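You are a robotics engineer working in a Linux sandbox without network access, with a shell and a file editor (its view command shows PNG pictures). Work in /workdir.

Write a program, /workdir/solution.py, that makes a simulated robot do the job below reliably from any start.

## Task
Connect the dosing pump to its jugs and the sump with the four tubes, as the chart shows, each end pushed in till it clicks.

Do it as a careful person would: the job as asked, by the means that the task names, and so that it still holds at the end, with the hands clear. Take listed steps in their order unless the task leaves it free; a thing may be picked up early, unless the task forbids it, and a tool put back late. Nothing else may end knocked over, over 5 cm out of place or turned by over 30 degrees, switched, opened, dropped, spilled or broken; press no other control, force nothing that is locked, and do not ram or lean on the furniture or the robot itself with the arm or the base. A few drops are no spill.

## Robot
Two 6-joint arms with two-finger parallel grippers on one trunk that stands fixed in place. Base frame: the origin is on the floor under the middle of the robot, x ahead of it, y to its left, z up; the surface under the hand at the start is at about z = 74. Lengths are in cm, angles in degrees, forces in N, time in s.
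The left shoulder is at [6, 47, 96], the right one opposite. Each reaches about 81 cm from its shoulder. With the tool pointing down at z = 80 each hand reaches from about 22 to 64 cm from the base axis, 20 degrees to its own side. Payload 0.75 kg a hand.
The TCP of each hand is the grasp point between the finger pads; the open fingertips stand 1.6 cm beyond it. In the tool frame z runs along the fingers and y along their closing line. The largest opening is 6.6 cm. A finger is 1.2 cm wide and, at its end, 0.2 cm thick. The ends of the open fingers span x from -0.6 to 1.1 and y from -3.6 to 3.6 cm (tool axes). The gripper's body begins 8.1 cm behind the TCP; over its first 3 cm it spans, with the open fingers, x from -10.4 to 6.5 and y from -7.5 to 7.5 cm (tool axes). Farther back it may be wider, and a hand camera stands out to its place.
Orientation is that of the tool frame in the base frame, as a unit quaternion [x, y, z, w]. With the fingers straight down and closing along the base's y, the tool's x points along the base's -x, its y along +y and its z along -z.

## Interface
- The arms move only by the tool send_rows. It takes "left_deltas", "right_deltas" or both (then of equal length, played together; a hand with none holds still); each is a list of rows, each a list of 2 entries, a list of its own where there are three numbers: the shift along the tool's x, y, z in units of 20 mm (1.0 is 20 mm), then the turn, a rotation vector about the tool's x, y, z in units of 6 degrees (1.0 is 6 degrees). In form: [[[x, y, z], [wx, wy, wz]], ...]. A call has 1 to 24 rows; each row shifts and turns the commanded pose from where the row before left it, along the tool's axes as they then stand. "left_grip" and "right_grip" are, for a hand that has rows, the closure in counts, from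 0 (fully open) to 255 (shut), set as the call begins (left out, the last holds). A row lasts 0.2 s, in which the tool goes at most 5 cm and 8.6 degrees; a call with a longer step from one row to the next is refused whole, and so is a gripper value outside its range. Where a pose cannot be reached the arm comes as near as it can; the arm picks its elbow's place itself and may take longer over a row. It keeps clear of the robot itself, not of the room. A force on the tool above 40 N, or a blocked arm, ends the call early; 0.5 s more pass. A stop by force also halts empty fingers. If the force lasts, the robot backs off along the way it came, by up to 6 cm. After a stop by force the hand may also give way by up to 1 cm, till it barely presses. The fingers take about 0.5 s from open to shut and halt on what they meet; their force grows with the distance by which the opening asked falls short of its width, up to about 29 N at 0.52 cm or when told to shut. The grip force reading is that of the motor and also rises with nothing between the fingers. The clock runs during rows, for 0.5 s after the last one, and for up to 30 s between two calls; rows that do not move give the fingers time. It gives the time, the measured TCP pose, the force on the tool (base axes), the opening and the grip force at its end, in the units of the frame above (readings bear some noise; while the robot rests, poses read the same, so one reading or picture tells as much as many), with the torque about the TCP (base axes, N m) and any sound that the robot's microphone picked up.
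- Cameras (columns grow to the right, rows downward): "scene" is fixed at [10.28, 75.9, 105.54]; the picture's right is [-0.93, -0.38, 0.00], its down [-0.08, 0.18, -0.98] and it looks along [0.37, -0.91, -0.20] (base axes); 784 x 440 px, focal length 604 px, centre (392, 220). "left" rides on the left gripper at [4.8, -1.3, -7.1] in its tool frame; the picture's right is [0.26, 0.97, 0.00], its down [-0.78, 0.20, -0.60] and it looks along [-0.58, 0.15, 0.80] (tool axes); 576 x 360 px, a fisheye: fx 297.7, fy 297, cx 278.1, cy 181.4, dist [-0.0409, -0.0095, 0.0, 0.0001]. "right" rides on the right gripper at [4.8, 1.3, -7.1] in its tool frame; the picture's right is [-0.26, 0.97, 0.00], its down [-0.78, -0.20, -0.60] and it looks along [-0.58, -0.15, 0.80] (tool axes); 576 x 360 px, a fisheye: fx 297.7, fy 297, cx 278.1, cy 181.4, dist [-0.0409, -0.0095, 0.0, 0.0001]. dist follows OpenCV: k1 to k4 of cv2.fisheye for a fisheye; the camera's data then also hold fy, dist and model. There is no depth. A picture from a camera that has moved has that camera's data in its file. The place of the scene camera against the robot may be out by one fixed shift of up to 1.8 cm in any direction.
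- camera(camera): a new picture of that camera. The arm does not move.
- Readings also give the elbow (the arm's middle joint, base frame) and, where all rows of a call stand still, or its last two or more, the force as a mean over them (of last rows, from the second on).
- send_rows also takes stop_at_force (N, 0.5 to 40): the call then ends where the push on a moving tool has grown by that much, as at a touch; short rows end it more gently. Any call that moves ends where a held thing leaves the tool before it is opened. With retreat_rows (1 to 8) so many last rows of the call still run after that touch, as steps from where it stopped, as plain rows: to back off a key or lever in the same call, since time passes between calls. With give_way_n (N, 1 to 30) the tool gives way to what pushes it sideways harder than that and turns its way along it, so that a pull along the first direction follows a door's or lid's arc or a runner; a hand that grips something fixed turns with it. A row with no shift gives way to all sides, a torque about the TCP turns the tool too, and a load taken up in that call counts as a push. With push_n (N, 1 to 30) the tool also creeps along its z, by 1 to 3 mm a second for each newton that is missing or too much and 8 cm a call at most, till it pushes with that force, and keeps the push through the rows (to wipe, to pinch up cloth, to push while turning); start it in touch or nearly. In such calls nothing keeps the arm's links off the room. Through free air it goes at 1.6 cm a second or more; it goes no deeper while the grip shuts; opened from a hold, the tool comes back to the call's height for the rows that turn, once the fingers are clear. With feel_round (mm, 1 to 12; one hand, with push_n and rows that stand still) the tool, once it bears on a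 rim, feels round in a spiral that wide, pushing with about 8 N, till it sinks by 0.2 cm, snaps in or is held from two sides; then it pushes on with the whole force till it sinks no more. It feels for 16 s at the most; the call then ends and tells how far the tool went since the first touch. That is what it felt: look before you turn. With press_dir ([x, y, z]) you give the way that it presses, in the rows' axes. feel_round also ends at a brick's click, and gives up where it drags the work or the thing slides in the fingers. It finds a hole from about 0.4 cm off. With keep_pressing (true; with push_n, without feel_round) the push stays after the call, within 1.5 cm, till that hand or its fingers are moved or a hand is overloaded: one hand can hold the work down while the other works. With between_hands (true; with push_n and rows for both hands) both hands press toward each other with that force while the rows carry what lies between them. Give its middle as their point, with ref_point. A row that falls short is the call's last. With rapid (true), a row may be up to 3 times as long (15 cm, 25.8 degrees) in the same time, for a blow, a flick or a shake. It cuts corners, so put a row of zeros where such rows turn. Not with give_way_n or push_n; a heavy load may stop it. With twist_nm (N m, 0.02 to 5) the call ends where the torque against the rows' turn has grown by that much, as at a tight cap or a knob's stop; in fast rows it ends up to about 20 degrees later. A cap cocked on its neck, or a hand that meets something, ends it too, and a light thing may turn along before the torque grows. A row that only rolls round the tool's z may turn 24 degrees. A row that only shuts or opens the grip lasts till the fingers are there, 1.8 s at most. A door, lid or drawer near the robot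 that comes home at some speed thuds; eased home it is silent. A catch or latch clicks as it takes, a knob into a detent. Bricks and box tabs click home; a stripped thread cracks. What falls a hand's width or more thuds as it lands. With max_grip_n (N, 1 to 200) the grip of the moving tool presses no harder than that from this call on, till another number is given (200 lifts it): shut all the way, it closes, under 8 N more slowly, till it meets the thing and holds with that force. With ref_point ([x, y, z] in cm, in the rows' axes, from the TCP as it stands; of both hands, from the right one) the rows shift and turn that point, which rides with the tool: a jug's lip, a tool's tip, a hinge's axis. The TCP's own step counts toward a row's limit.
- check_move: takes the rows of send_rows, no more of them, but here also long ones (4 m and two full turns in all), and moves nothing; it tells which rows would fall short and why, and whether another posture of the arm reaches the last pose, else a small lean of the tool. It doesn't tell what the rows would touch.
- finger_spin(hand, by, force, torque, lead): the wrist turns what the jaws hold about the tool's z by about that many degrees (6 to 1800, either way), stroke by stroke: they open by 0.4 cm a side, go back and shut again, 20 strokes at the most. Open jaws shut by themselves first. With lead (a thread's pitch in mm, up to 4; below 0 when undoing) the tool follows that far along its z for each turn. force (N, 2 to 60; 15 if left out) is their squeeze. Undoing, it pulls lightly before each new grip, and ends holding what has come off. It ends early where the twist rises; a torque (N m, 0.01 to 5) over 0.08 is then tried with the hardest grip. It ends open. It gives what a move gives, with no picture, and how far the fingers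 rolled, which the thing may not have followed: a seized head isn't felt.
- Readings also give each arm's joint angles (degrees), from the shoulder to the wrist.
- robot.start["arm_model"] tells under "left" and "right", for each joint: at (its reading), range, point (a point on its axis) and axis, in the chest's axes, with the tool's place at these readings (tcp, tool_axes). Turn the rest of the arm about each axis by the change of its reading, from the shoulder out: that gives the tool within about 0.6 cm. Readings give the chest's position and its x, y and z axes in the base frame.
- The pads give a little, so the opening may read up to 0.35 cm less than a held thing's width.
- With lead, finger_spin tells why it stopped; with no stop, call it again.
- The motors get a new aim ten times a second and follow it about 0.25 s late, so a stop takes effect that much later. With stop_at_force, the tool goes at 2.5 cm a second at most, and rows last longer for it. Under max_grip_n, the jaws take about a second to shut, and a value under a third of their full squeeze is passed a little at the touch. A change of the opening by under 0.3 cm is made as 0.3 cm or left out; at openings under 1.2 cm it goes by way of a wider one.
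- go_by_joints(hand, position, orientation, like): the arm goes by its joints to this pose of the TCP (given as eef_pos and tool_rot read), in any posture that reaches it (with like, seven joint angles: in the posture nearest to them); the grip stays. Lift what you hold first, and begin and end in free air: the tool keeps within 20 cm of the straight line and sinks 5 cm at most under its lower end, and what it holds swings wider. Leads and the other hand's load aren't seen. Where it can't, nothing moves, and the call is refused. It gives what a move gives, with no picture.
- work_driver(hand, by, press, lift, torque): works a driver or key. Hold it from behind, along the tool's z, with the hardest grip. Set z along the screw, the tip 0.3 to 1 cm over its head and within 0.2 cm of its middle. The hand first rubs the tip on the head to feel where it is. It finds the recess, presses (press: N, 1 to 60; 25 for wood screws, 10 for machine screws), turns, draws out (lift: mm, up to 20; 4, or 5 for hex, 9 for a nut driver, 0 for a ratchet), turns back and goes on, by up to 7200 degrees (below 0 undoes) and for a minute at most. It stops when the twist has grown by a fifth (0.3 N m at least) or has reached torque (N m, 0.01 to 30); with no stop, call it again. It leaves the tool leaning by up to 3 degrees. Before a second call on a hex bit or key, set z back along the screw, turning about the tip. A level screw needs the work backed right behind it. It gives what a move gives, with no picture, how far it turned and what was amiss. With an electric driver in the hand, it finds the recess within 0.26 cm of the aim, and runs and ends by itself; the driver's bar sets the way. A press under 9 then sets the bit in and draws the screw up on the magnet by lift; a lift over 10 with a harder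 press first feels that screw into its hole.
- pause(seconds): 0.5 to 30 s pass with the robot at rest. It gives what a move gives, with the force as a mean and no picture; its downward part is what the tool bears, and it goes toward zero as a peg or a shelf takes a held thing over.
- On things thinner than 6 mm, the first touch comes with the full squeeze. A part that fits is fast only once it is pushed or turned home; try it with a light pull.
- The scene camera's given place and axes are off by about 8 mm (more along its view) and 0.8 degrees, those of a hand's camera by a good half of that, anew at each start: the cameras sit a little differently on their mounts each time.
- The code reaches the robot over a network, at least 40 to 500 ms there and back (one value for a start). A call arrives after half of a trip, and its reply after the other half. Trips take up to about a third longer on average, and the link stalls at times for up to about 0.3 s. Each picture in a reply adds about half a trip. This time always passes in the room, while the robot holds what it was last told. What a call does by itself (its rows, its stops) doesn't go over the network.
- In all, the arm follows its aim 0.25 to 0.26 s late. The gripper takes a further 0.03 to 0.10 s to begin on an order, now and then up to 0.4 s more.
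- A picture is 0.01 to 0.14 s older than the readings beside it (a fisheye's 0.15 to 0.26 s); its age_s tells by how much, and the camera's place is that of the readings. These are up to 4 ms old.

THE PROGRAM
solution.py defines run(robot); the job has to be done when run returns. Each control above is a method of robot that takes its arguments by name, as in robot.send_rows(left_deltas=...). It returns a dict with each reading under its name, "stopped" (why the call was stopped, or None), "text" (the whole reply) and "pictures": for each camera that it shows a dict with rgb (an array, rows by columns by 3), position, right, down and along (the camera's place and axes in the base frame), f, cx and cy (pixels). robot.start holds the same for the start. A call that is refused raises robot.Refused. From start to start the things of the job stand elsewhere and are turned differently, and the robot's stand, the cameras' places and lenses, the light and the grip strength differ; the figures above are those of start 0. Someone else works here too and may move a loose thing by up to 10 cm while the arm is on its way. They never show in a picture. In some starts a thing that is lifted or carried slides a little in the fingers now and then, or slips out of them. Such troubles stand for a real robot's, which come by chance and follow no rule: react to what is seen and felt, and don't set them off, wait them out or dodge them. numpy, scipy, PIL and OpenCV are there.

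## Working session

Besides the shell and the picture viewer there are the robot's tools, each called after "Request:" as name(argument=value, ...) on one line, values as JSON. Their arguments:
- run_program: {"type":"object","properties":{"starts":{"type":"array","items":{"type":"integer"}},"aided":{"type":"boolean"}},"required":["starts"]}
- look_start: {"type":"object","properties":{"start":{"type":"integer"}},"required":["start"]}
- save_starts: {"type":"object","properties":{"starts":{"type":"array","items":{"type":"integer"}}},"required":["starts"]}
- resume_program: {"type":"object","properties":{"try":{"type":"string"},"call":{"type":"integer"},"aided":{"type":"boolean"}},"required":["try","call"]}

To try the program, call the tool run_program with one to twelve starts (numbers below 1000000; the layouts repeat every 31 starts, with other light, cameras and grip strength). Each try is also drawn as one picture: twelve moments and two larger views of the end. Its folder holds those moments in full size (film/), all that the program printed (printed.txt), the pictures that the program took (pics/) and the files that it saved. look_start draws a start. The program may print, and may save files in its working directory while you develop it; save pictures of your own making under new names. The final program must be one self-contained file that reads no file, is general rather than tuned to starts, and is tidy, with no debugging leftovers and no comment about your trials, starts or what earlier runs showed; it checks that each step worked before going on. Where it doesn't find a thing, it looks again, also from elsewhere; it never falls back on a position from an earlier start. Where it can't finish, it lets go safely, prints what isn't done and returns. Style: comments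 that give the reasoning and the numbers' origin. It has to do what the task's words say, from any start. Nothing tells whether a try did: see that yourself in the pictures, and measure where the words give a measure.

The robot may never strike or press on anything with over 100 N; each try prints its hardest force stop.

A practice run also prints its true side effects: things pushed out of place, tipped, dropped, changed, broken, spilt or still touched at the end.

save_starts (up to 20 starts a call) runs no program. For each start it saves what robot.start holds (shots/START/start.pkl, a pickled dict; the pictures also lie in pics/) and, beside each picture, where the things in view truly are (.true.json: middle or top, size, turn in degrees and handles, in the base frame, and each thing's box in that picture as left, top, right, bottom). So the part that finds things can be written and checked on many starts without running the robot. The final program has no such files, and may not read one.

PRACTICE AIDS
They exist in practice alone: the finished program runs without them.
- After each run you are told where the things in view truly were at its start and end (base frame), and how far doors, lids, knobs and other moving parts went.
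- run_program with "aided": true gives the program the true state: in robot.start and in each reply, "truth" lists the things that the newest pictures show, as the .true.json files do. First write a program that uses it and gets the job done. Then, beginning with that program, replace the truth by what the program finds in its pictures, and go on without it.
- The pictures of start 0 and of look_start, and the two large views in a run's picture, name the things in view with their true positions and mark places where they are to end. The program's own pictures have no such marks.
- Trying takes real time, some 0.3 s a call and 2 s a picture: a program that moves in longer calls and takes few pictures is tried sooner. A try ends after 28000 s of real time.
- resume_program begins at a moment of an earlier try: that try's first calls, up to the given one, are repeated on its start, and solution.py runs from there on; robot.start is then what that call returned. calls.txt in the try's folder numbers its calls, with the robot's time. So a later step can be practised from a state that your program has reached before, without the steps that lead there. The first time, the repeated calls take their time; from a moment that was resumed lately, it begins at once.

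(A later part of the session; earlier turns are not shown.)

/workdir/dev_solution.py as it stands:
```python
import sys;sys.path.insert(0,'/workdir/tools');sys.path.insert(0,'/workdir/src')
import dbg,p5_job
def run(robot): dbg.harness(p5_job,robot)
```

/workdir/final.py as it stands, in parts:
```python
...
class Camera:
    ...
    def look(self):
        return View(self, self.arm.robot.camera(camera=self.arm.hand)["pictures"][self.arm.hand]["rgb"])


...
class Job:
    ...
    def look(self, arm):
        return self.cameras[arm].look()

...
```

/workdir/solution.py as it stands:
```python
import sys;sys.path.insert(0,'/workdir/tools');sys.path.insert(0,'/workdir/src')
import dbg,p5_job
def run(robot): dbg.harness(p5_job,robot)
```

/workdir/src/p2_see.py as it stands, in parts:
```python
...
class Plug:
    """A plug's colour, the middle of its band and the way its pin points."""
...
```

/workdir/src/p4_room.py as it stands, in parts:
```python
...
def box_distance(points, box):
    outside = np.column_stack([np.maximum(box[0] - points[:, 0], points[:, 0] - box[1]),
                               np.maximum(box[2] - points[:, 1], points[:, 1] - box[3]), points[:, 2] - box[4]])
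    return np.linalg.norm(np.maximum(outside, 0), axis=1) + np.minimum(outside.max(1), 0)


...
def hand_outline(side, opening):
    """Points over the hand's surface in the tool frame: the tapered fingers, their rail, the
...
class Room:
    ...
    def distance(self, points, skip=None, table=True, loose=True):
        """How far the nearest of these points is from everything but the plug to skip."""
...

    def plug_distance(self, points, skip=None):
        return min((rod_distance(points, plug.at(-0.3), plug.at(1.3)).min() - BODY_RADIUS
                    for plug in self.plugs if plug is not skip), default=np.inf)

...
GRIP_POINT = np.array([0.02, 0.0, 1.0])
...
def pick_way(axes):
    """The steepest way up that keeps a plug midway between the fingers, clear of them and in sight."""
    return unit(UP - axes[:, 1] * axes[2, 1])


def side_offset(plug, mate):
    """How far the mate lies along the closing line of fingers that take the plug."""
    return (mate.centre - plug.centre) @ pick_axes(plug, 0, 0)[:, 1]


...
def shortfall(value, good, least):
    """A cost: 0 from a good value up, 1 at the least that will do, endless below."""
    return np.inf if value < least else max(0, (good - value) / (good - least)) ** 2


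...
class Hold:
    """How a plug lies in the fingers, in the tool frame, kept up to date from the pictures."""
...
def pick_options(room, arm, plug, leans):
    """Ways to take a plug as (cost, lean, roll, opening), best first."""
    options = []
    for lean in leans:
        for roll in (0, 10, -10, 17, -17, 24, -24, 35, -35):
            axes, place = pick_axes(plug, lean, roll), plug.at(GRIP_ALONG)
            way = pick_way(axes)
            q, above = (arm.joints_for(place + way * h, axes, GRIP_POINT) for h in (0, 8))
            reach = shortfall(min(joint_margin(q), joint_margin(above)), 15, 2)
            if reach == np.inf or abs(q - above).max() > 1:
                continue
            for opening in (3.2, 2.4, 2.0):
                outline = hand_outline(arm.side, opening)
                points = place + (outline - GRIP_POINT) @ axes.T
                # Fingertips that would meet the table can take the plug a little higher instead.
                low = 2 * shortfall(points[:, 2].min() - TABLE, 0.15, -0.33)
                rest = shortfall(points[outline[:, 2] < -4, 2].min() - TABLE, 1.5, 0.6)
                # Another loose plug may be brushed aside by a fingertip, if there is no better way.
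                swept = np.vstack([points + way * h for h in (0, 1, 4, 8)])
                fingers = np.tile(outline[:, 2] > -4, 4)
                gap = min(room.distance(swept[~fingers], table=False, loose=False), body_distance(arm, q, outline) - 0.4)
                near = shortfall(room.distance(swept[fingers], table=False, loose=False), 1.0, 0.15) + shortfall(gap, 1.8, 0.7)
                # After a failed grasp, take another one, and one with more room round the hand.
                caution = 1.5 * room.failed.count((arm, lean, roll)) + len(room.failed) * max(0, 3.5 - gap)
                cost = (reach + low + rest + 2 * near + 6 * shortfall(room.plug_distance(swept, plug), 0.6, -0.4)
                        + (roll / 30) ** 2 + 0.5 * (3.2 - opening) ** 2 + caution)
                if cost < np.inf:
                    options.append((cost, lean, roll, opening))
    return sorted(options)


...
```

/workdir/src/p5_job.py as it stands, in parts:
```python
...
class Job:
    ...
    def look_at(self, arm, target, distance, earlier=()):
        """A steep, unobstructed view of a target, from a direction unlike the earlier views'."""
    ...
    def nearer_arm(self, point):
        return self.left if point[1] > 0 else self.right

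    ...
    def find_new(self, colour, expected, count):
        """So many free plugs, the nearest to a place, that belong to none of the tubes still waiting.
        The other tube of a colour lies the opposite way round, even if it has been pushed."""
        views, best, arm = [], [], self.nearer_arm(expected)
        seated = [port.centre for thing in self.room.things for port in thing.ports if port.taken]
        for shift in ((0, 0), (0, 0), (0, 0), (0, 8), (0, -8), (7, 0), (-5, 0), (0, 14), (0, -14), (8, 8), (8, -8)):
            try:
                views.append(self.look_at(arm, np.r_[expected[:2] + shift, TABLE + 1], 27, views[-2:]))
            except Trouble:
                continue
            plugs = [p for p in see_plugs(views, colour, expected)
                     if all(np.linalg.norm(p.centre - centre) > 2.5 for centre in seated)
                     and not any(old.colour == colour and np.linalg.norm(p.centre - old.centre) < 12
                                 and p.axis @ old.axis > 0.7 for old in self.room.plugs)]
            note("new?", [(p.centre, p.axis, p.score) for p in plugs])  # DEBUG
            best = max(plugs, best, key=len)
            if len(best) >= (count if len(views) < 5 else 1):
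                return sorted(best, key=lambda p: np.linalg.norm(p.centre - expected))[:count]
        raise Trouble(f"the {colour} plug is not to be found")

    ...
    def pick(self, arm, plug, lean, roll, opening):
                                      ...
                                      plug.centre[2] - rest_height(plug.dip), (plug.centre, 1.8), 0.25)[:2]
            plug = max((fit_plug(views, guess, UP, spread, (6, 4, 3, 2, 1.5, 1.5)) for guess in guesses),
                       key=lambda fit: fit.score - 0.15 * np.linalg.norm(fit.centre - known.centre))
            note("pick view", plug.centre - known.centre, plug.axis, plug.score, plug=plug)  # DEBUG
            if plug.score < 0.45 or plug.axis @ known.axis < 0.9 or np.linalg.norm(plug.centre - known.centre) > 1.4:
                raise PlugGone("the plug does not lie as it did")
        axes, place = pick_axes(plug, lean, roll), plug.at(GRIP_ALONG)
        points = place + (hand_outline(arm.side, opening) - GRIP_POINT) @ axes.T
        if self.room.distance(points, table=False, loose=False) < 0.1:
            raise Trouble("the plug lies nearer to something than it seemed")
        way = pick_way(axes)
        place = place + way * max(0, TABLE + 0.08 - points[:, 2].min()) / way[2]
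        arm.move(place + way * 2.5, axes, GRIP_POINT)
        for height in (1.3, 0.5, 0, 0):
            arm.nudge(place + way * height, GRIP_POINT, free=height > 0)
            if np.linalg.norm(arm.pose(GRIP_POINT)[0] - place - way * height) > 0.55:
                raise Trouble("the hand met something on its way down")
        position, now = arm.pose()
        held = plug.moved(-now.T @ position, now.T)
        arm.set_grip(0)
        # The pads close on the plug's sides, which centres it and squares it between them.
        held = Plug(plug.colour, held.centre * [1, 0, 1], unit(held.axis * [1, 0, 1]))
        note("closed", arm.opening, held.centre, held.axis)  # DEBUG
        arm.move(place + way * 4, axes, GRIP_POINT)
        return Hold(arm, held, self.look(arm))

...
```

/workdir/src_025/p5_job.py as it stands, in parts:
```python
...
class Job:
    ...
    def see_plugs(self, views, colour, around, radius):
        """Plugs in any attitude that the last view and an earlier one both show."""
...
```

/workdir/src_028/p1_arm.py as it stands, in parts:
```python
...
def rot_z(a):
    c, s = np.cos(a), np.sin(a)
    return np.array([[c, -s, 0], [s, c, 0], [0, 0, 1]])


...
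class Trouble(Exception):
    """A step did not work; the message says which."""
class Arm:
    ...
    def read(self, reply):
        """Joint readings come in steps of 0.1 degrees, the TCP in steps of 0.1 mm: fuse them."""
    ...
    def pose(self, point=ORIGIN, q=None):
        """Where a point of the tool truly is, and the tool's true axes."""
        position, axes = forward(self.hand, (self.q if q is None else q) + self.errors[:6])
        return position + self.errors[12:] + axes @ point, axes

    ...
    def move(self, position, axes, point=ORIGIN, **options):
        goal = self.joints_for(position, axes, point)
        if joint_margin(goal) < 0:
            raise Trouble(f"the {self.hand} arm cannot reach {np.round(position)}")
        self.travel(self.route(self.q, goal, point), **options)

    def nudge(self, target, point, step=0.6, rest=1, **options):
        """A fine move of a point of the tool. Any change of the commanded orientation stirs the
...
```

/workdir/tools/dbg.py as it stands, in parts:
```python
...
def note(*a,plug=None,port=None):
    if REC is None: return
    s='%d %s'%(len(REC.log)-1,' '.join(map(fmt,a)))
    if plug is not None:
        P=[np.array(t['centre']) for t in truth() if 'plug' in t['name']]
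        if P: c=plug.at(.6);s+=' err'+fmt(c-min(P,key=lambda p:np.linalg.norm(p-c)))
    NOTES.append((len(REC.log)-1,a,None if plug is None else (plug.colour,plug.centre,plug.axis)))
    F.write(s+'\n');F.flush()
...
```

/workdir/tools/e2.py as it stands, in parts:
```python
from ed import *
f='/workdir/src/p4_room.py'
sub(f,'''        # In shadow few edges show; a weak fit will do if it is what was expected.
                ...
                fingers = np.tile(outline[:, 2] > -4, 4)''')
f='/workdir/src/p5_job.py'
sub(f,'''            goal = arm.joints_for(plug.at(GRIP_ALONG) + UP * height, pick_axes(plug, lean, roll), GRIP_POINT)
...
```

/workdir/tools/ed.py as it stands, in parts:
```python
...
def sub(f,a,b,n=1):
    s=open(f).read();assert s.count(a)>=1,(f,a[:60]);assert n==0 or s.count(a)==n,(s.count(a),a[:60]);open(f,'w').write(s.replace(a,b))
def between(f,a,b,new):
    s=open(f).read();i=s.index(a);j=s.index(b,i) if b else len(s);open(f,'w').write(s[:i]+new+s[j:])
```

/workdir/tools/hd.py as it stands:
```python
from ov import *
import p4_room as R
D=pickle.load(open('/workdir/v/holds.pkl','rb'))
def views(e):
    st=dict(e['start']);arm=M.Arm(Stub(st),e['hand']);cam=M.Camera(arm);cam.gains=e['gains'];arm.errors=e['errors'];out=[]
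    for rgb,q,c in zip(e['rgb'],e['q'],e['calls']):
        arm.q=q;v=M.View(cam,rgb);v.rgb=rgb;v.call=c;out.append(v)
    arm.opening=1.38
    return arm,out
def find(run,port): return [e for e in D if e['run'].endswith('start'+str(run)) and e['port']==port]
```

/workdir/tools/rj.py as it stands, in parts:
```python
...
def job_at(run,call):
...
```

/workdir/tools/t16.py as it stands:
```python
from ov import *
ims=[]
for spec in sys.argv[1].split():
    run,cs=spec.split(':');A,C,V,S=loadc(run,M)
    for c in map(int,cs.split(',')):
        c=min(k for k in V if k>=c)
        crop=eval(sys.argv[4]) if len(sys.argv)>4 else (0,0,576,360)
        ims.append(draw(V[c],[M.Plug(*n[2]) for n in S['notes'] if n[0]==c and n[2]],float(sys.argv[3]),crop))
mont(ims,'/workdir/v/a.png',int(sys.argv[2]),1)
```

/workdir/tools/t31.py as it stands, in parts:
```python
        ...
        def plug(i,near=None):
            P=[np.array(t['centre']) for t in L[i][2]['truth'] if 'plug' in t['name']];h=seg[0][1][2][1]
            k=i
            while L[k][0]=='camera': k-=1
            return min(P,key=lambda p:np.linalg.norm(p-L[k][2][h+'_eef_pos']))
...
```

```bash
cd /workdir/tools && cat > t46.py <<'EOF'
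from hd import *
S=[]
for e in D:
    arm,V=views(e)
    try:
        exp=M.Plug(e['colour'],*e['exp']) if 'exp' in e else None
    except Exception as x: print(e.keys());break
    if exp is None: print(e.keys());break
EOF
python t46.py; cat mkhold.py
```

```text
dict_keys(['run', 'port', 'hand', 'colour', 'closed', 'calls', 'rgb', 'q', 'gains', 'errors', 'start', 'held', 'change', 'ats', 'rings', 'things', 'az'])
"""dataset of holds: for each pick the views given to Hold.update, in the tool frame"""
from ov import *
out=[]
for d in sorted(sum((glob.glob(f'/workdir/runs/{g}*') for g in sys.argv[1].split(',')),[])):
    run=d.split('/')[-1]
    A,C,V,S=loadc(run,M);N=S['notes'];L=pickle.load(open(d+'/log.pkl','rb'))
    W=[i for i,n in enumerate(N) if n[1][0]=='way']
    for a,b in zip(W,W[1:]+[len(N)]):
        seg=N[a:b];cl=[n for n in seg if n[1][0]=='closed'];H=[n for n in seg if n[1][0]=='held']
        if not cl or not H: continue
        calls=[H[0][0]]+[n[0] for n in seg if n[1][0]=='hold change']
        hand=seg[0][1][2][1]
        out.append(dict(run=run,port=seg[0][1][1],hand=hand,colour=H[0][2][0],closed=cl[0][1][1:],calls=calls,rgb=[L[c][2]['pictures'][hand]['rgb'] for c in calls],
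            q=[V[c].q for c in calls],gains=C[hand].gains,errors=A[hand].errors,start={k:(v if k!='pictures' else {hand:{kk:vv for kk,vv in v[hand].items() if kk!='rgb'}}) for k,v in L[0][2].items() if k!='truth'},
            held=[(n[0],)+tuple(n[1][1:]) for n in H],change=[n[1][1] for n in seg if n[1][0]=='hold change'],ats=len([n for n in seg if n[1][0]=='at']),rings=[(n[0],)+tuple(n[1][1:]) for n in seg if n[1][0]=='ring'],
            things=S['things'],az=[n[1][3] for n in seg if n[1][0]=='insert']))
    del V,L
pickle.dump(out,open('/workdir/v/holds.pkl','wb'));print(len(out))
```

```bash
cd /workdir/tools && python mkhold.py 027,028 && cat > t46.py <<'EOF'
from hd import *
S=[];R.note=lambda *a,**k:S.append(max(a[3])) if a[0]=='held' else 0
O=[]
for e in D:
    arm,V=views(e);c=e['closed']
    try: h=R.Hold(arm,M.Plug(e['colour'],c[1],c[2]),V[0])
    except Exception as x: print(e['run'],e['port'],x)
    O.append(max(e['held'][0][3]))
S=np.array(S);O=np.array(O)
print(np.percentile(S,[0,1,5,25,50,75]),np.percentile(O,[0,1,5,25,50,75]))
i=np.argsort(S)[:6];print([(D[k]['run'],D[k]['port'],S[k].round(2)) for k in i])
EOF
python t46.py; python t16.py "028_start119:202,216,231,239" 2 1.3
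```

```text
210
027_start116 pump B out the plug lies askew in the fingers
[0.32 0.45 0.49 0.62 0.77 0.82] [0.32 0.43 0.49 0.62 0.77 0.82]
[('027_start116', 'pump B out', np.float64(0.32)), ('027_start120', 'pump A out', np.float64(0.42)), ('027_start129', 'pump B out', np.float64(0.45)), ('028_start119', 'pump B out', np.float64(0.45)), ('028_start122', 'pump A out', np.float64(0.45)), ('028_start160', 'pump B in', np.float64(0.46))]
```

View /workdir/v/a.png

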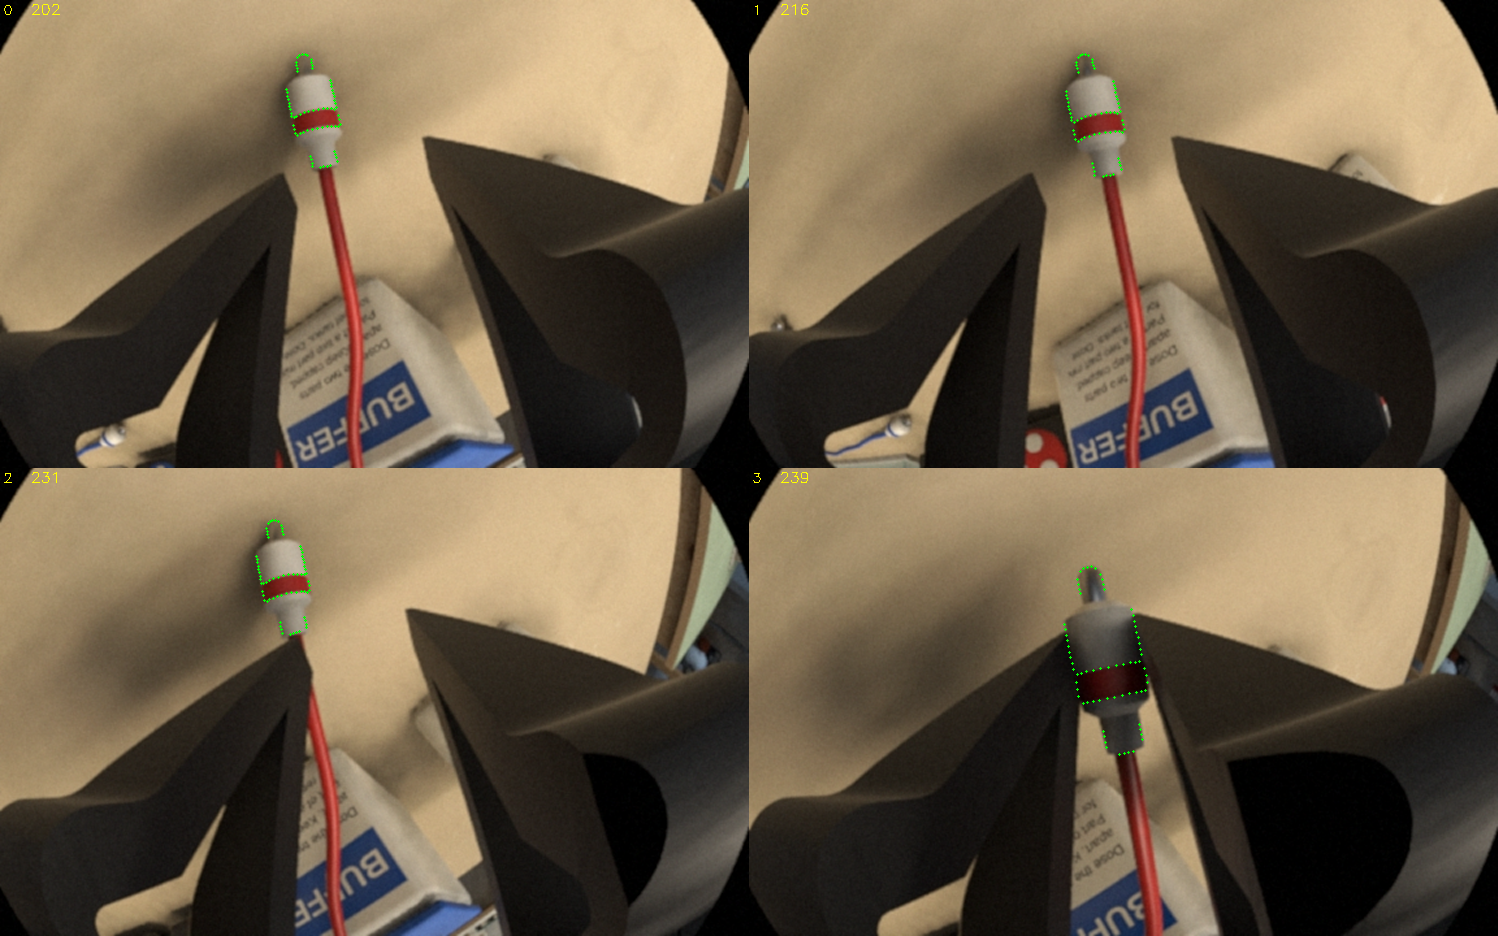

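```bash
cd /workdir/tools && cat rj.py && cat > t47.py <<'EOF'
from off import *
import p5_job as J
from rj import job_at
for spec in sys.argv[1].split():
    run,cs=spec.split(':');a,b=map(int,cs.split(','))
    j,L,S=job_at(run,a)
    for c in range(a,b+1):
        n,k,r=L[c]
        if n!='send_rows': continue
        h='left' if 'left_deltas' in k else 'right';arm=getattr(j,h);arm.read(r)
        p,ax=arm.pose();o=J.hand_outline(arm.side,arm.opening);pts=p+o@ax.T
        d=[j.room.distance(x[None],table=False,loose=False) for x in pts];i=np.argmin(d)
        print(run,c,len(k[h+'_deltas']),arm.pose(J.GRIP_POINT)[0],np.array(r[h+'_wrist_force']),np.array(r[h+'_moment']),'%.2f'%d[i],o[i],pts[i],'low %.2f'%(pts[:,2].min()-74))
EOF
python t47.py "028_start119:201,205 028_start119:215,220 028_start114:265,269"
```

```text
"""rebuild a Job at a call of a run"""
from off import *
import p5_job as J
def job_at(run,call):
    d=sorted(glob.glob(f'/workdir/runs/{run}*'))[0];L=pickle.load(open(d+'/log.pkl','rb'));S=pickle.load(open(d+'/state.pkl','rb'))
    j=J.Job(Stub(L[0][2]))
    while L[call][0]=='camera': call-=1
    for a in j.arms: a.errors=S['errors'][a.hand];a.read(L[call][2]);a.take_measured_as_command()
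    for t,(p,y) in zip(j.room.things,S['things']): t.position,t.yaw=p,y
    x,y,_=j.room.pump.position;j.room.walls.append((x+13,x+40,y-25,y+25,101))
    return j,L,S
028_start119 201 4 [36.68  8.47 80.53] [2.2 3.3 2. ] [-0.07  0.09  0.03] 7.45 [-10.4  -2.1  -9.2] [43.94  1.31 91.16] low 5.27
028_start119 203 2 [37.    8.68 77.68] [-1.  -2.8  3. ] [-0.04  0.03 -0.03] 4.65 [-10.4  -2.1  -9.2] [44.36  1.37 88.14] low 2.41
028_start119 204 5 [36.8   8.34 76.19] [2.  1.8 2.6] [-0.09  0.05  0.04] 3.83 [-10.4   0.   -9.2] [44.5   2.89 87.31] low 0.91
028_start119 205 3 [36.73  8.29 76.15] [-2.6 -5.7  0.8] [ 0.08 -0.09  0.01] 3.82 [-10.4   0.   -9.2] [44.46  2.88 87.26] low 0.88
028_start119 215 5 [36.49  8.12 79.63] [ 8.9 15.7 -2.8] [-0.07  0.1   0.02] 7.17 [-10.4  -2.1  -9.2] [43.6   1.42 90.66] low 4.55
028_start119 217 2 [36.96  8.92 78.71] [ -6.5 -14.8   1.7] [0.01 0.03 0.07] 6.17 [-10.4  -2.1  -9.2] [43.83  1.86 89.66] low 3.57
028_start119 218 6 [36.82  8.84 77.09] [1.3 1.7 4.3] [-0.05  0.05  0.02] 4.91 [-10.4   0.   -9.2] [44.2   3.56 88.51] low 1.93
028_start119 219 4 [36.62  8.45 75.21] [2.2 2.6 2.4] [-0.12  0.08  0.06] 3.49 [-10.4   2.1  -9.2] [44.59  5.15 87.15] low 0.05
028_start119 220 3 [36.53  8.27 75.05] [-3.3 -6.6  0.7] [-0.05  0.    0.  ] 3.40 [-10.4   2.1  -9.2] [44.55  5.07 86.98] low -0.09
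028_start114 265 4 [32.17 -7.75 80.5 ] [ 0.  -1.5  2.8] [0.08 0.   0.01] 8.45 [-10.4  -2.1  -9.2] [42.91 -3.77 89.77] low 5.42
028_start114 267 2 [31.57 -7.83 77.74] [-4.7 10.   1.6] [-0.09 -0.03 -0.02] 7.11 [-10.4  -2.1  -9.2] [42.34 -4.09 87.08] low 2.69
028_start114 268 3 [32.23 -8.2  77.22] [-6.5  9.9  1.8] [-0.04  0.01  0.1 ] 6.33 [-10.4  -2.1  -9.2] [43.   -4.46 86.54] low 2.16
028_start114 269 2 [32.34 -8.25 77.22] [ 3.9 -6.3 -0.2] [0.07 0.08 0.01] 6.31 [-10.4  -2.1  -9.2] [43.07 -4.47 86.58] low 2.16
```

```bash
cd /workdir/runs && grep -h " P: " 02[0-8]*/notes.txt | sed 's/^[0-9]* P: //; s/^[a-zA-Z ]*: //' | cut -c1-70 | sort | uniq -c | sort -rn | head -40; grep -l "not in the fingers\|slipped\|left the tool" 0*/notes.txt; grep -H "not in the fingers\|slipped\|arm stopped" 02[4-8]*/notes.txt | cut -c1-200; cat 028_start160/printed.txt | head -20; ls 028_start160
```

```text
     36 the right arm stopped: out of reach
     35 All eight plugs clicked home.
     20 the plug does not lie as it did
     11 the left arm stopped: out of reach
     10 the hand met something on its way down
      4 the plug is not in the fingers
      4 pump A out
      3 the red plug is not to be found
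      3 the blue plug is not to be found
      3 no plug could be put into the sump A
      2 the red plug lies where it cannot be taken
      2 the plug lies askew in the fingers
      2 the plug does not go into the sump A
      2 the left arm stopped: stopped in row 3 (left hand): the held thing lef
      2 the blue plug lies where it cannot be taken
      2 pump A in
      2 no plug could be put into the calcium jug
      2 no clear way for the right arm
      1 the plug lies nearer to something than it seemed
      1 the plug does not stand in the sump B
      1 the plug does not stand in the pump B in
      1 the plug does not stand in the pump A out
      1 the plug does not stand in the calcium jug
      1 the left arm stopped: stopped in row 4 (left hand): F at 42 N 
      1 the left arm stopped: stopped in row 2 (left hand): the held thing lef
      1 the left arm cannot reach [ 30. -12.  77.]
      1 the calcium jug is not where it was
      1 the calcium jug is not to be found
      1 pump B out
      1 pump B in
      1 pump A out, sump A
      1 no plug could be put into the pump A out
      1 no plug could be put into the buffer jug
      1 calcium jug, pump A in, pump B out, sump B
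      1 calcium jug, pump A in, pump B in
      1 calcium jug, pump A in, pump A out, sump A
      1 calcium jug, buffer jug, pump A in, pump A out, pump B in, sump A
023_start0/notes.txt
023_start13/notes.txt
025_start99/notes.txt
025_start103/notes.txt:223 P: sump A: the right arm stopped: out of reach
025_start103/notes.txt:232 P: sump A: the right arm stopped: out of reach
025_start103/notes.txt:241 P: sump A: the right arm stopped: out of reach
025_start103/notes.txt:250 P: sump A: the right arm stopped: out of reach
025_start103/notes.txt:259 P: sump A: the right arm stopped: out of reach
025_start103/notes.txt:268 P: sump A: the right arm stopped: out of reach
025_start103/notes.txt:277 P: sump A: the right arm stopped: out of reach
025_start104/notes.txt:57 P: buffer jug: the left arm stopped: out of reach
025_start104/notes.txt:71 P: buffer jug: the right arm stopped: out of reach
025_start104/notes.txt:84 P: buffer jug: the left arm stopped: out of reach
025_start104/notes.txt:96 P: buffer jug: the right arm stopped: out of reach
025_start104/notes.txt:107 P: buffer jug: the left arm stopped: out of reach
025_start104/notes.txt:119 P: buffer jug: the right arm stopped: out of reach
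025_start104/notes.txt:358 P: sump A: the right arm stopped: out of reach
025_start104/notes.txt:369 P: sump A: the right arm stopped: out of reach
025_start104/notes.txt:380 P: sump A: the right arm stopped: out of reach
025_start104/notes.txt:391 P: sump A: the right arm stopped: out of reach
025_start104/notes.txt:402 P: sump A: the right arm stopped: out of reach
025_start104/notes.txt:413 P: sump A: the right arm stopped: out of reach
025_start104/notes.txt:424 P: sump A: the right arm stopped: out of reach
025_start98/notes.txt:55 P: buffer jug: the left arm stopped: out of reach
025_start98/notes.txt:64 P: buffer jug: the left arm stopped: out of reach
025_start98/notes.txt:73 P: buffer jug: the left arm stopped: out of reach
025_start98/notes.txt:82 P: buffer jug: the left arm stopped: out of reach
025_start98/notes.txt:91 P: buffer jug: the left arm stopped: out of reach
025_start98/notes.txt:100 P: buffer jug: the left arm stopped: out of reach
025_start98/notes.txt:109 P: buffer jug: the left arm stopped: out of reach
025_start98/notes.txt:118 P: calcium jug: the right arm stopped: out of reach
025_start98/notes.txt:129 P: calcium jug: the right arm stopped: out of reach
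025_start98/notes.txt:140 P: calcium jug: the right arm stopped: out of reach
025_start98/notes.txt:151 P: calcium jug: the right arm stopped: out of reach
025_start98/notes.txt:162 P: calcium jug: the right arm stopped: out of reach
025_start98/notes.txt:173 P: calcium jug: the right arm stopped: out of reach
025_start98/notes.txt:184 P: calcium jug: the right arm stopped: out of reach
025_start98/notes.txt:190 P: sump A: the right arm stopped: out of reach
025_start98/notes.txt:199 P: sump A: the right arm stopped: out of reach
025_start98/notes.txt:208 P: sump A: the right arm stopped: out of reach
025_start98/notes.txt:217 P: sump A: the right arm stopped: out of reach
025_start98/notes.txt:228 P: sump A: the right arm stopped: out of reach
025_start98/notes.txt:237 P: sump A: the right arm stopped: out of reach
025_start98/notes.txt:246 P: sump A: the right arm stopped: out of reach
025_start99/notes.txt:63 P: buffer jug: the plug is not in the fingers
025_start99/notes.txt:88 P: buffer jug: the left arm stopped: stopped in row 2 (left hand): the held thing left the tool; the commanded pose is now the measured one
025_start99/notes.txt:197 P: calcium jug: the left arm stopped: stopped in row 3 (left hand): the held thing left the tool; the commanded pose is now the measured one
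025_start99/notes.txt:221 P: calcium jug: the left arm stopped: stopped in row 3 (left hand): the held thing left the tool; the commanded pose is now the measured one
027_start123/notes.txt:58 P: buffer jug: the left arm stopped: out of reach
027_start134/notes.txt:223 P: sump A: the right arm stopped: out of reach
027_start135/notes.txt:244 P: sump A: the right arm stopped: out of reach
027_start135/notes.txt:255 P: sump A: the right arm stopped: out of reach
027_start135/notes.txt:266 P: sump A: the right arm stopped: out of reach
027_start135/notes.txt:278 P: sump A: the right arm stopped: out of reach
028_start166/notes.txt:280 P: pump A in: the left arm stopped: stopped in row 4 (left hand): F at 42 N 
calls 443 taken 5 t 1199 cpu 74
calls.txt
film
film.png
log.pkl
notes.txt
pics
printed.txt
solution.py
state.pkl
```

```bash
cd /workdir/tools && cat > e3.py <<'EOF'
from ed import *
f='/workdir/src/p4_room.py'
sub(f,'''    def plug_distance(self, points, skip=None):''','''    def floor(self, point):
        """The height of the surface under a point: the table, or a thing's top with some to spare."""
        return max([TABLE] + [thing.top + box[4] + 0.1 for thing in self.things if thing.position is not None
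                              for box in thing.boxes
                              if box_distance((point - thing.position)[None] * [1, 1, 0] @ rot_z(thing.yaw), box) <= 0])

    def plug_distance(self, points, skip=None):''')
sub(f,'''    options = []
    for lean in leans:
        for roll in (0, 10''','''    options, floor = [], room.floor(plug.centre)
    for lean in leans:
        for roll in (0, 10''')
sub(f,'''                # Fingertips that would meet the table can take the plug a little higher instead.
                low = 2 * shortfall(points[:, 2].min() - TABLE, 0.15, -0.33)
                rest = shortfall(points[outline[:, 2] < -4, 2].min() - TABLE, 1.5, 0.6)
''','''                # Fingertips that would meet the table can take the plug a little higher instead.
                low = 2 * shortfall(points[:, 2].min() - floor, 0.15, -0.33)
                rest = shortfall(points[outline[:, 2] < -4, 2].min() - floor, 1.5, 0.6)
                points = points + above_floor(points, floor, way)
''')
sub(f,'''def side_offset(plug, mate):''','''def above_floor(points, floor, way):
    """The shift along a way up that keeps these points just off the floor."""
    return way * max(0, floor + 0.08 - points[:, 2].min()) / way[2]


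def side_offset(plug, mate):''')
f='/workdir/src/p5_job.py'
between(f,'''        if self.room.distance(points, table=False, loose=False) < 0.1:''','''        position, now = arm.pose()
        held = plug.moved''','''        way = pick_way(axes)
        lift = above_floor(points, self.room.floor(plug.centre), way)
        if self.room.distance(points + lift, table=False, loose=False) < 0.1:
            raise Trouble("the plug lies nearer to something than it seemed")
        place = place + lift
        arm.move(place + way * 2.5, axes, GRIP_POINT)
        for height, near_enough in ((1.3, 0.4), (0.5, 0.3), (0, 0.08)):
            # Friction alone can leave the hand half a centimetre off, but not twice running.
            for _ in range(2):
                arm.nudge(place + way * height, GRIP_POINT, free=height > 0)
                miss = np.linalg.norm(arm.pose(GRIP_POINT)[0] - place - way * height)
                if miss < near_enough:
                    break
            note("down", height, _, miss)  # DEBUG
            if miss > 0.55:
                raise Trouble("the hand met something on its way down")
''')
between(f,'''        for shift in ((0, 0), (0, 0), (0, 0), (0, 8)''','''                     if all(np.linalg.norm(p.centre - centre) > 2.5''','''        nearby = [expected[:2] + shift for shift in ((0, 0), (0, 0), (0, 0), (0, 8), (0, -8), (7, 0), (-5, 0))]
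        elsewhere = sorted(([x, y] for x in (29, 41, 55) for y in range(-39, 40, 13)),
                           key=lambda place: np.linalg.norm(place - expected[:2]))
        for place in nearby + elsewhere:
            target = np.r_[place, self.room.floor(np.r_[place, 0]) + 1]
            if abs(target[1]) > 12:
                arm = self.nearer_arm(target)
            try:
                views.append(self.look_at(arm, target, 27, views[-2:]))
            except Trouble:
                continue
            plugs = [p for p in see_plugs(views[-6:], colour, target)
''')
EOF
python e3.py && sed -n '/def find_new/,/raise Trouble/p' ../src/p5_job.py && python t30.py 028_start160,028_start119
```

```text
    def find_new(self, colour, expected, count):
        """So many free plugs, the nearest to a place, that belong to none of the tubes still waiting.
        The other tube of a colour lies the opposite way round, even if it has been pushed."""
        views, best, arm = [], [], self.nearer_arm(expected)
        seated = [port.centre for thing in self.room.things for port in thing.ports if port.taken]
        nearby = [expected[:2] + shift for shift in ((0, 0), (0, 0), (0, 0), (0, 8), (0, -8), (7, 0), (-5, 0))]
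        elsewhere = sorted(([x, y] for x in (29, 41, 55) for y in range(-39, 40, 13)),
                           key=lambda place: np.linalg.norm(place - expected[:2]))
        for place in nearby + elsewhere:
            target = np.r_[place, self.room.floor(np.r_[place, 0]) + 1]
            if abs(target[1]) > 12:
                arm = self.nearer_arm(target)
            try:
                views.append(self.look_at(arm, target, 27, views[-2:]))
            except Trouble:
                continue
            plugs = [p for p in see_plugs(views[-6:], colour, target)
                     if all(np.linalg.norm(p.centre - centre) > 2.5 for centre in seated)
                     and not any(old.colour == colour and np.linalg.norm(p.centre - old.centre) < 12
                                 and p.axis @ old.axis > 0.7 for old in self.room.plugs)]
            note("new?", [(p.centre, p.axis, p.score) for p in plugs])  # DEBUG
            best = max(plugs, best, key=len)
            if len(best) >= (count if len(views) < 5 else 1):
                return sorted(best, key=lambda p: np.linalg.norm(p.centre - expected))[:count]
        raise Trouble(f"the {colour} plug is not to be found")
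028_start160 buffer jug [39.47  1.98] right [22.69  2.23] h-79 (0, -17, 2.4) curl -1.0 [27.6  -7.99] False [] 2.8s
028_start160 calcium jug [43.08 13.74] left [ 25.45 -12.11] h-76 (40, -24, 2.0) curl -1.0 [27.58 13.74] True [(np.float64(0.05810645730773524), -120)] 2.7s
028_start160 sump A [ 43.17 -32.74] right [ 27.17 -33.2 ] h100 (40, 0, 3.2) curl -1.0 [ 27.9  -30.04] True [(np.float64(0.5735622392189826), -110)] 1.7s
028_start160 sump B [ 43.23 -39.14] right [ 30.04 -24.94] h114 (40, -10, 2.4) curl 1.0 [ 28.66 -33.83] True [(np.float64(0.07028099362369458), 100)] 2.0s
028_start119 buffer jug [49.59  3.05] left [32.08 -4.43] h-68 (33, 0, 3.2) curl -1.0 [34.32  0.36] True [(np.float64(0.9222912079831673), -70)] 2.3s
028_start119 calcium jug [49.94 15.93] left [ 41.66 -11.11] h-73 (40, 10, 2.4) curl -1.0 [35.38 10.63] True [(np.float64(0.07688855215304123), -90)] 1.7s
028_start119 sump A [ 53.54 -31.24] right [ 30.57 -15.11] h105 (40, 0, 3.2) curl 1.0 [ 38.28 -28.55] True [(np.float64(0.343312538192992), 110)] 2.2s
028_start119 sump B [ 52.17 -37.49] right [ 42.85 -18.56] h89 (40, 0, 3.2) curl 1.0 [ 36.9 -34.8] True [(np.float64(0.23509436536133296), 100)] 2.3s
```

```bash
cd /workdir/tools && cat > e4.py <<'EOF'
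f='/workdir/src/p1_arm.py'
s=open(f).read()
doc='''"""Connects a dosing pump to its two jugs and the sump with four push-fit tubes.

The chart behind the pump says: red from the calcium jug to A IN and from A OUT to the sump's
port A; blue from the buffer jug to B IN and from B OUT to the sump's port B.

A pin finds its hole from only 0.15 cm off, while the arms' readings are off by a centimetre
or more. So the program
  1. looks over the table with both hand cameras, and from the ports' rings and the lying
     plugs solves for each arm's errors and for where everything is;
  2. takes a tube by one plug, lets it hang, and lays its free end down where it can be
     taken next, while bringing the held plug to its jug or to the sump;
  3. measures pin and ring in the same close picture, sets the pin in, and presses till
     the microphone hears the click;
  4. finds the tube's free plug and puts it into the pump in the same way.
A step that fails ends with an empty hand and a new look.
"""

'''
assert s.startswith('import copy')
open(f,'w').write(doc+s)
EOF
python e4.py && python build.py && cd .. && cp final.py solution.py && python -m pyflakes solution.py
```

```text
1776 lines
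python3.13: No module named pyflakes
```

Request:
run_program(starts=[191,197])

```text
start 191: the program ran to its end; ended at 659 s after 397 calls; force stops 0; side effects: none; picture: runs/029_start191/film.png
truly, at the start (base frame, cm): red dosing tube middle [29.0, -1.5, 74.3]; red tube plug middle [25.3, -12.9, 74.8], turned 13.0 degrees; red tube plug middle [29.7, -11.9, 74.8], turned -168.0 degrees; blue dosing tube middle [22.8, 13.2, 74.4]; blue tube plug middle [22.6, 1.5, 74.8], turned -171.0 degrees; blue tube plug middle [27.1, 2.3, 74.8], turned -172.0 degrees; red dosing tube middle [26.2, -44.5, 74.4]; red tube plug middle [22.1, -33.6, 74.8], turned 11.0 degrees; red tube plug middle [26.6, -32.8, 74.8], turned -172.0 degrees; blue dosing tube middle [35.9, -34.4, 74.4]; blue tube plug middle [29.4, -24.6, 74.8], turned -160.0 degrees; blue tube plug middle [33.6, -22.9, 74.8], turned 25.0 degrees; buffer jug middle [42.2, 1.7, 79.9], turned -89.0 degrees; twin dosing pump middle [43.5, -15.9, 78.0], turned -96.0 degrees; calcium jug middle [45.9, 13.1, 79.9], turned -95.0 degrees; nano sump middle [47.1, -38.3, 79.3], turned -90.0 degrees
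truly, at the end (base frame, cm): red dosing tube middle [38.8, 1.4, 93.3]; red tube plug middle [43.0, 13.3, 85.7], turned 51.0 degrees; red tube plug middle [40.6, -8.6, 83.2], turned 131.0 degrees; blue dosing tube middle [43.2, -9.0, 93.0]; blue tube plug middle [39.2, 1.6, 85.7], turned 90.0 degrees; blue tube plug middle [39.5, -18.2, 83.1], turned -76.0 degrees; red dosing tube middle [37.4, -25.1, 82.5]; red tube plug middle [40.1, -12.9, 83.2], turned 31.0 degrees; red tube plug middle [42.6, -33.1, 85.8], turned -113.0 degrees; blue dosing tube middle [43.1, -29.2, 94.5]; blue tube plug middle [42.6, -39.5, 85.7], turned 78.0 degrees; blue tube plug middle [39.1, -22.4, 83.2], turned -26.0 degrees; nano sump middle [47.1, -38.3, 79.3], turned -90.0 degrees; twin dosing pump middle [43.4, -15.9, 78.0], turned -96.0 degrees
All eight plugs clicked home.

start 197: the program ran to its end; ended at 862 s after 416 calls; force stops 0; side effects: none; picture: runs/029_start197/film.png
truly, at the start (base frame, cm): red dosing tube middle [31.7, 0.1, 74.4]; red tube plug middle [33.6, -11.4, 74.8], turned 24.0 degrees; red tube plug middle [37.9, -9.8, 74.8], turned -161.0 degrees; blue dosing tube middle [22.7, 10.5, 74.3]; blue tube plug middle [23.1, -1.2, 74.8], turned -168.0 degrees; blue tube plug middle [27.6, -0.1, 74.8], turned 16.0 degrees; red dosing tube middle [27.7, -22.8, 74.4]; red tube plug middle [25.2, -11.4, 74.8], turned 3.0 degrees; red tube plug middle [29.8, -11.3, 74.8], turned 179.0 degrees; blue dosing tube middle [34.6, -36.1, 74.4]; blue tube plug middle [34.7, -24.4, 74.8], turned 166.0 degrees; blue tube plug middle [39.2, -25.4, 74.8], turned -9.0 degrees; buffer jug middle [49.0, 6.0, 79.9], turned -105.0 degrees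; twin dosing pump middle [49.4, -10.8, 78.0], turned -92.0 degrees; calcium jug middle [49.3, 19.4, 79.9], turned -85.0 degrees; nano sump middle [52.8, -35.5, 79.3], turned -94.0 degrees
truly, at the end (base frame, cm): red dosing tube middle [48.6, 6.6, 93.1]; red tube plug middle [46.3, 19.1, 85.7], turned 53.0 degrees; red tube plug middle [46.0, -3.7, 83.1], turned -145.0 degrees; blue dosing tube middle [43.5, -2.8, 84.6]; blue tube plug middle [45.7, -13.3, 83.2], turned 143.0 degrees; blue tube plug middle [46.1, 6.6, 85.7], turned 103.0 degrees; red dosing tube middle [49.9, -16.6, 90.1]; red tube plug middle [48.7, -29.9, 85.8], turned 132.0 degrees; red tube plug middle [45.8, -8.0, 83.1], turned -36.0 degrees; blue dosing tube middle [51.1, -25.5, 88.1]; blue tube plug middle [48.2, -36.2, 85.8], turned 98.0 degrees; blue tube plug middle [45.5, -17.6, 83.2], turned -39.0 degrees; nano sump middle [52.8, -35.5, 79.3], turned -94.0 degrees; calcium jug middle [49.3, 19.4, 79.9], turned -85.0 degrees
All eight plugs clicked home.
```

```bash
cd /workdir && cp solution.py v/solution_029.py && cp dev_solution.py solution.py
```

```text
(no output)
```

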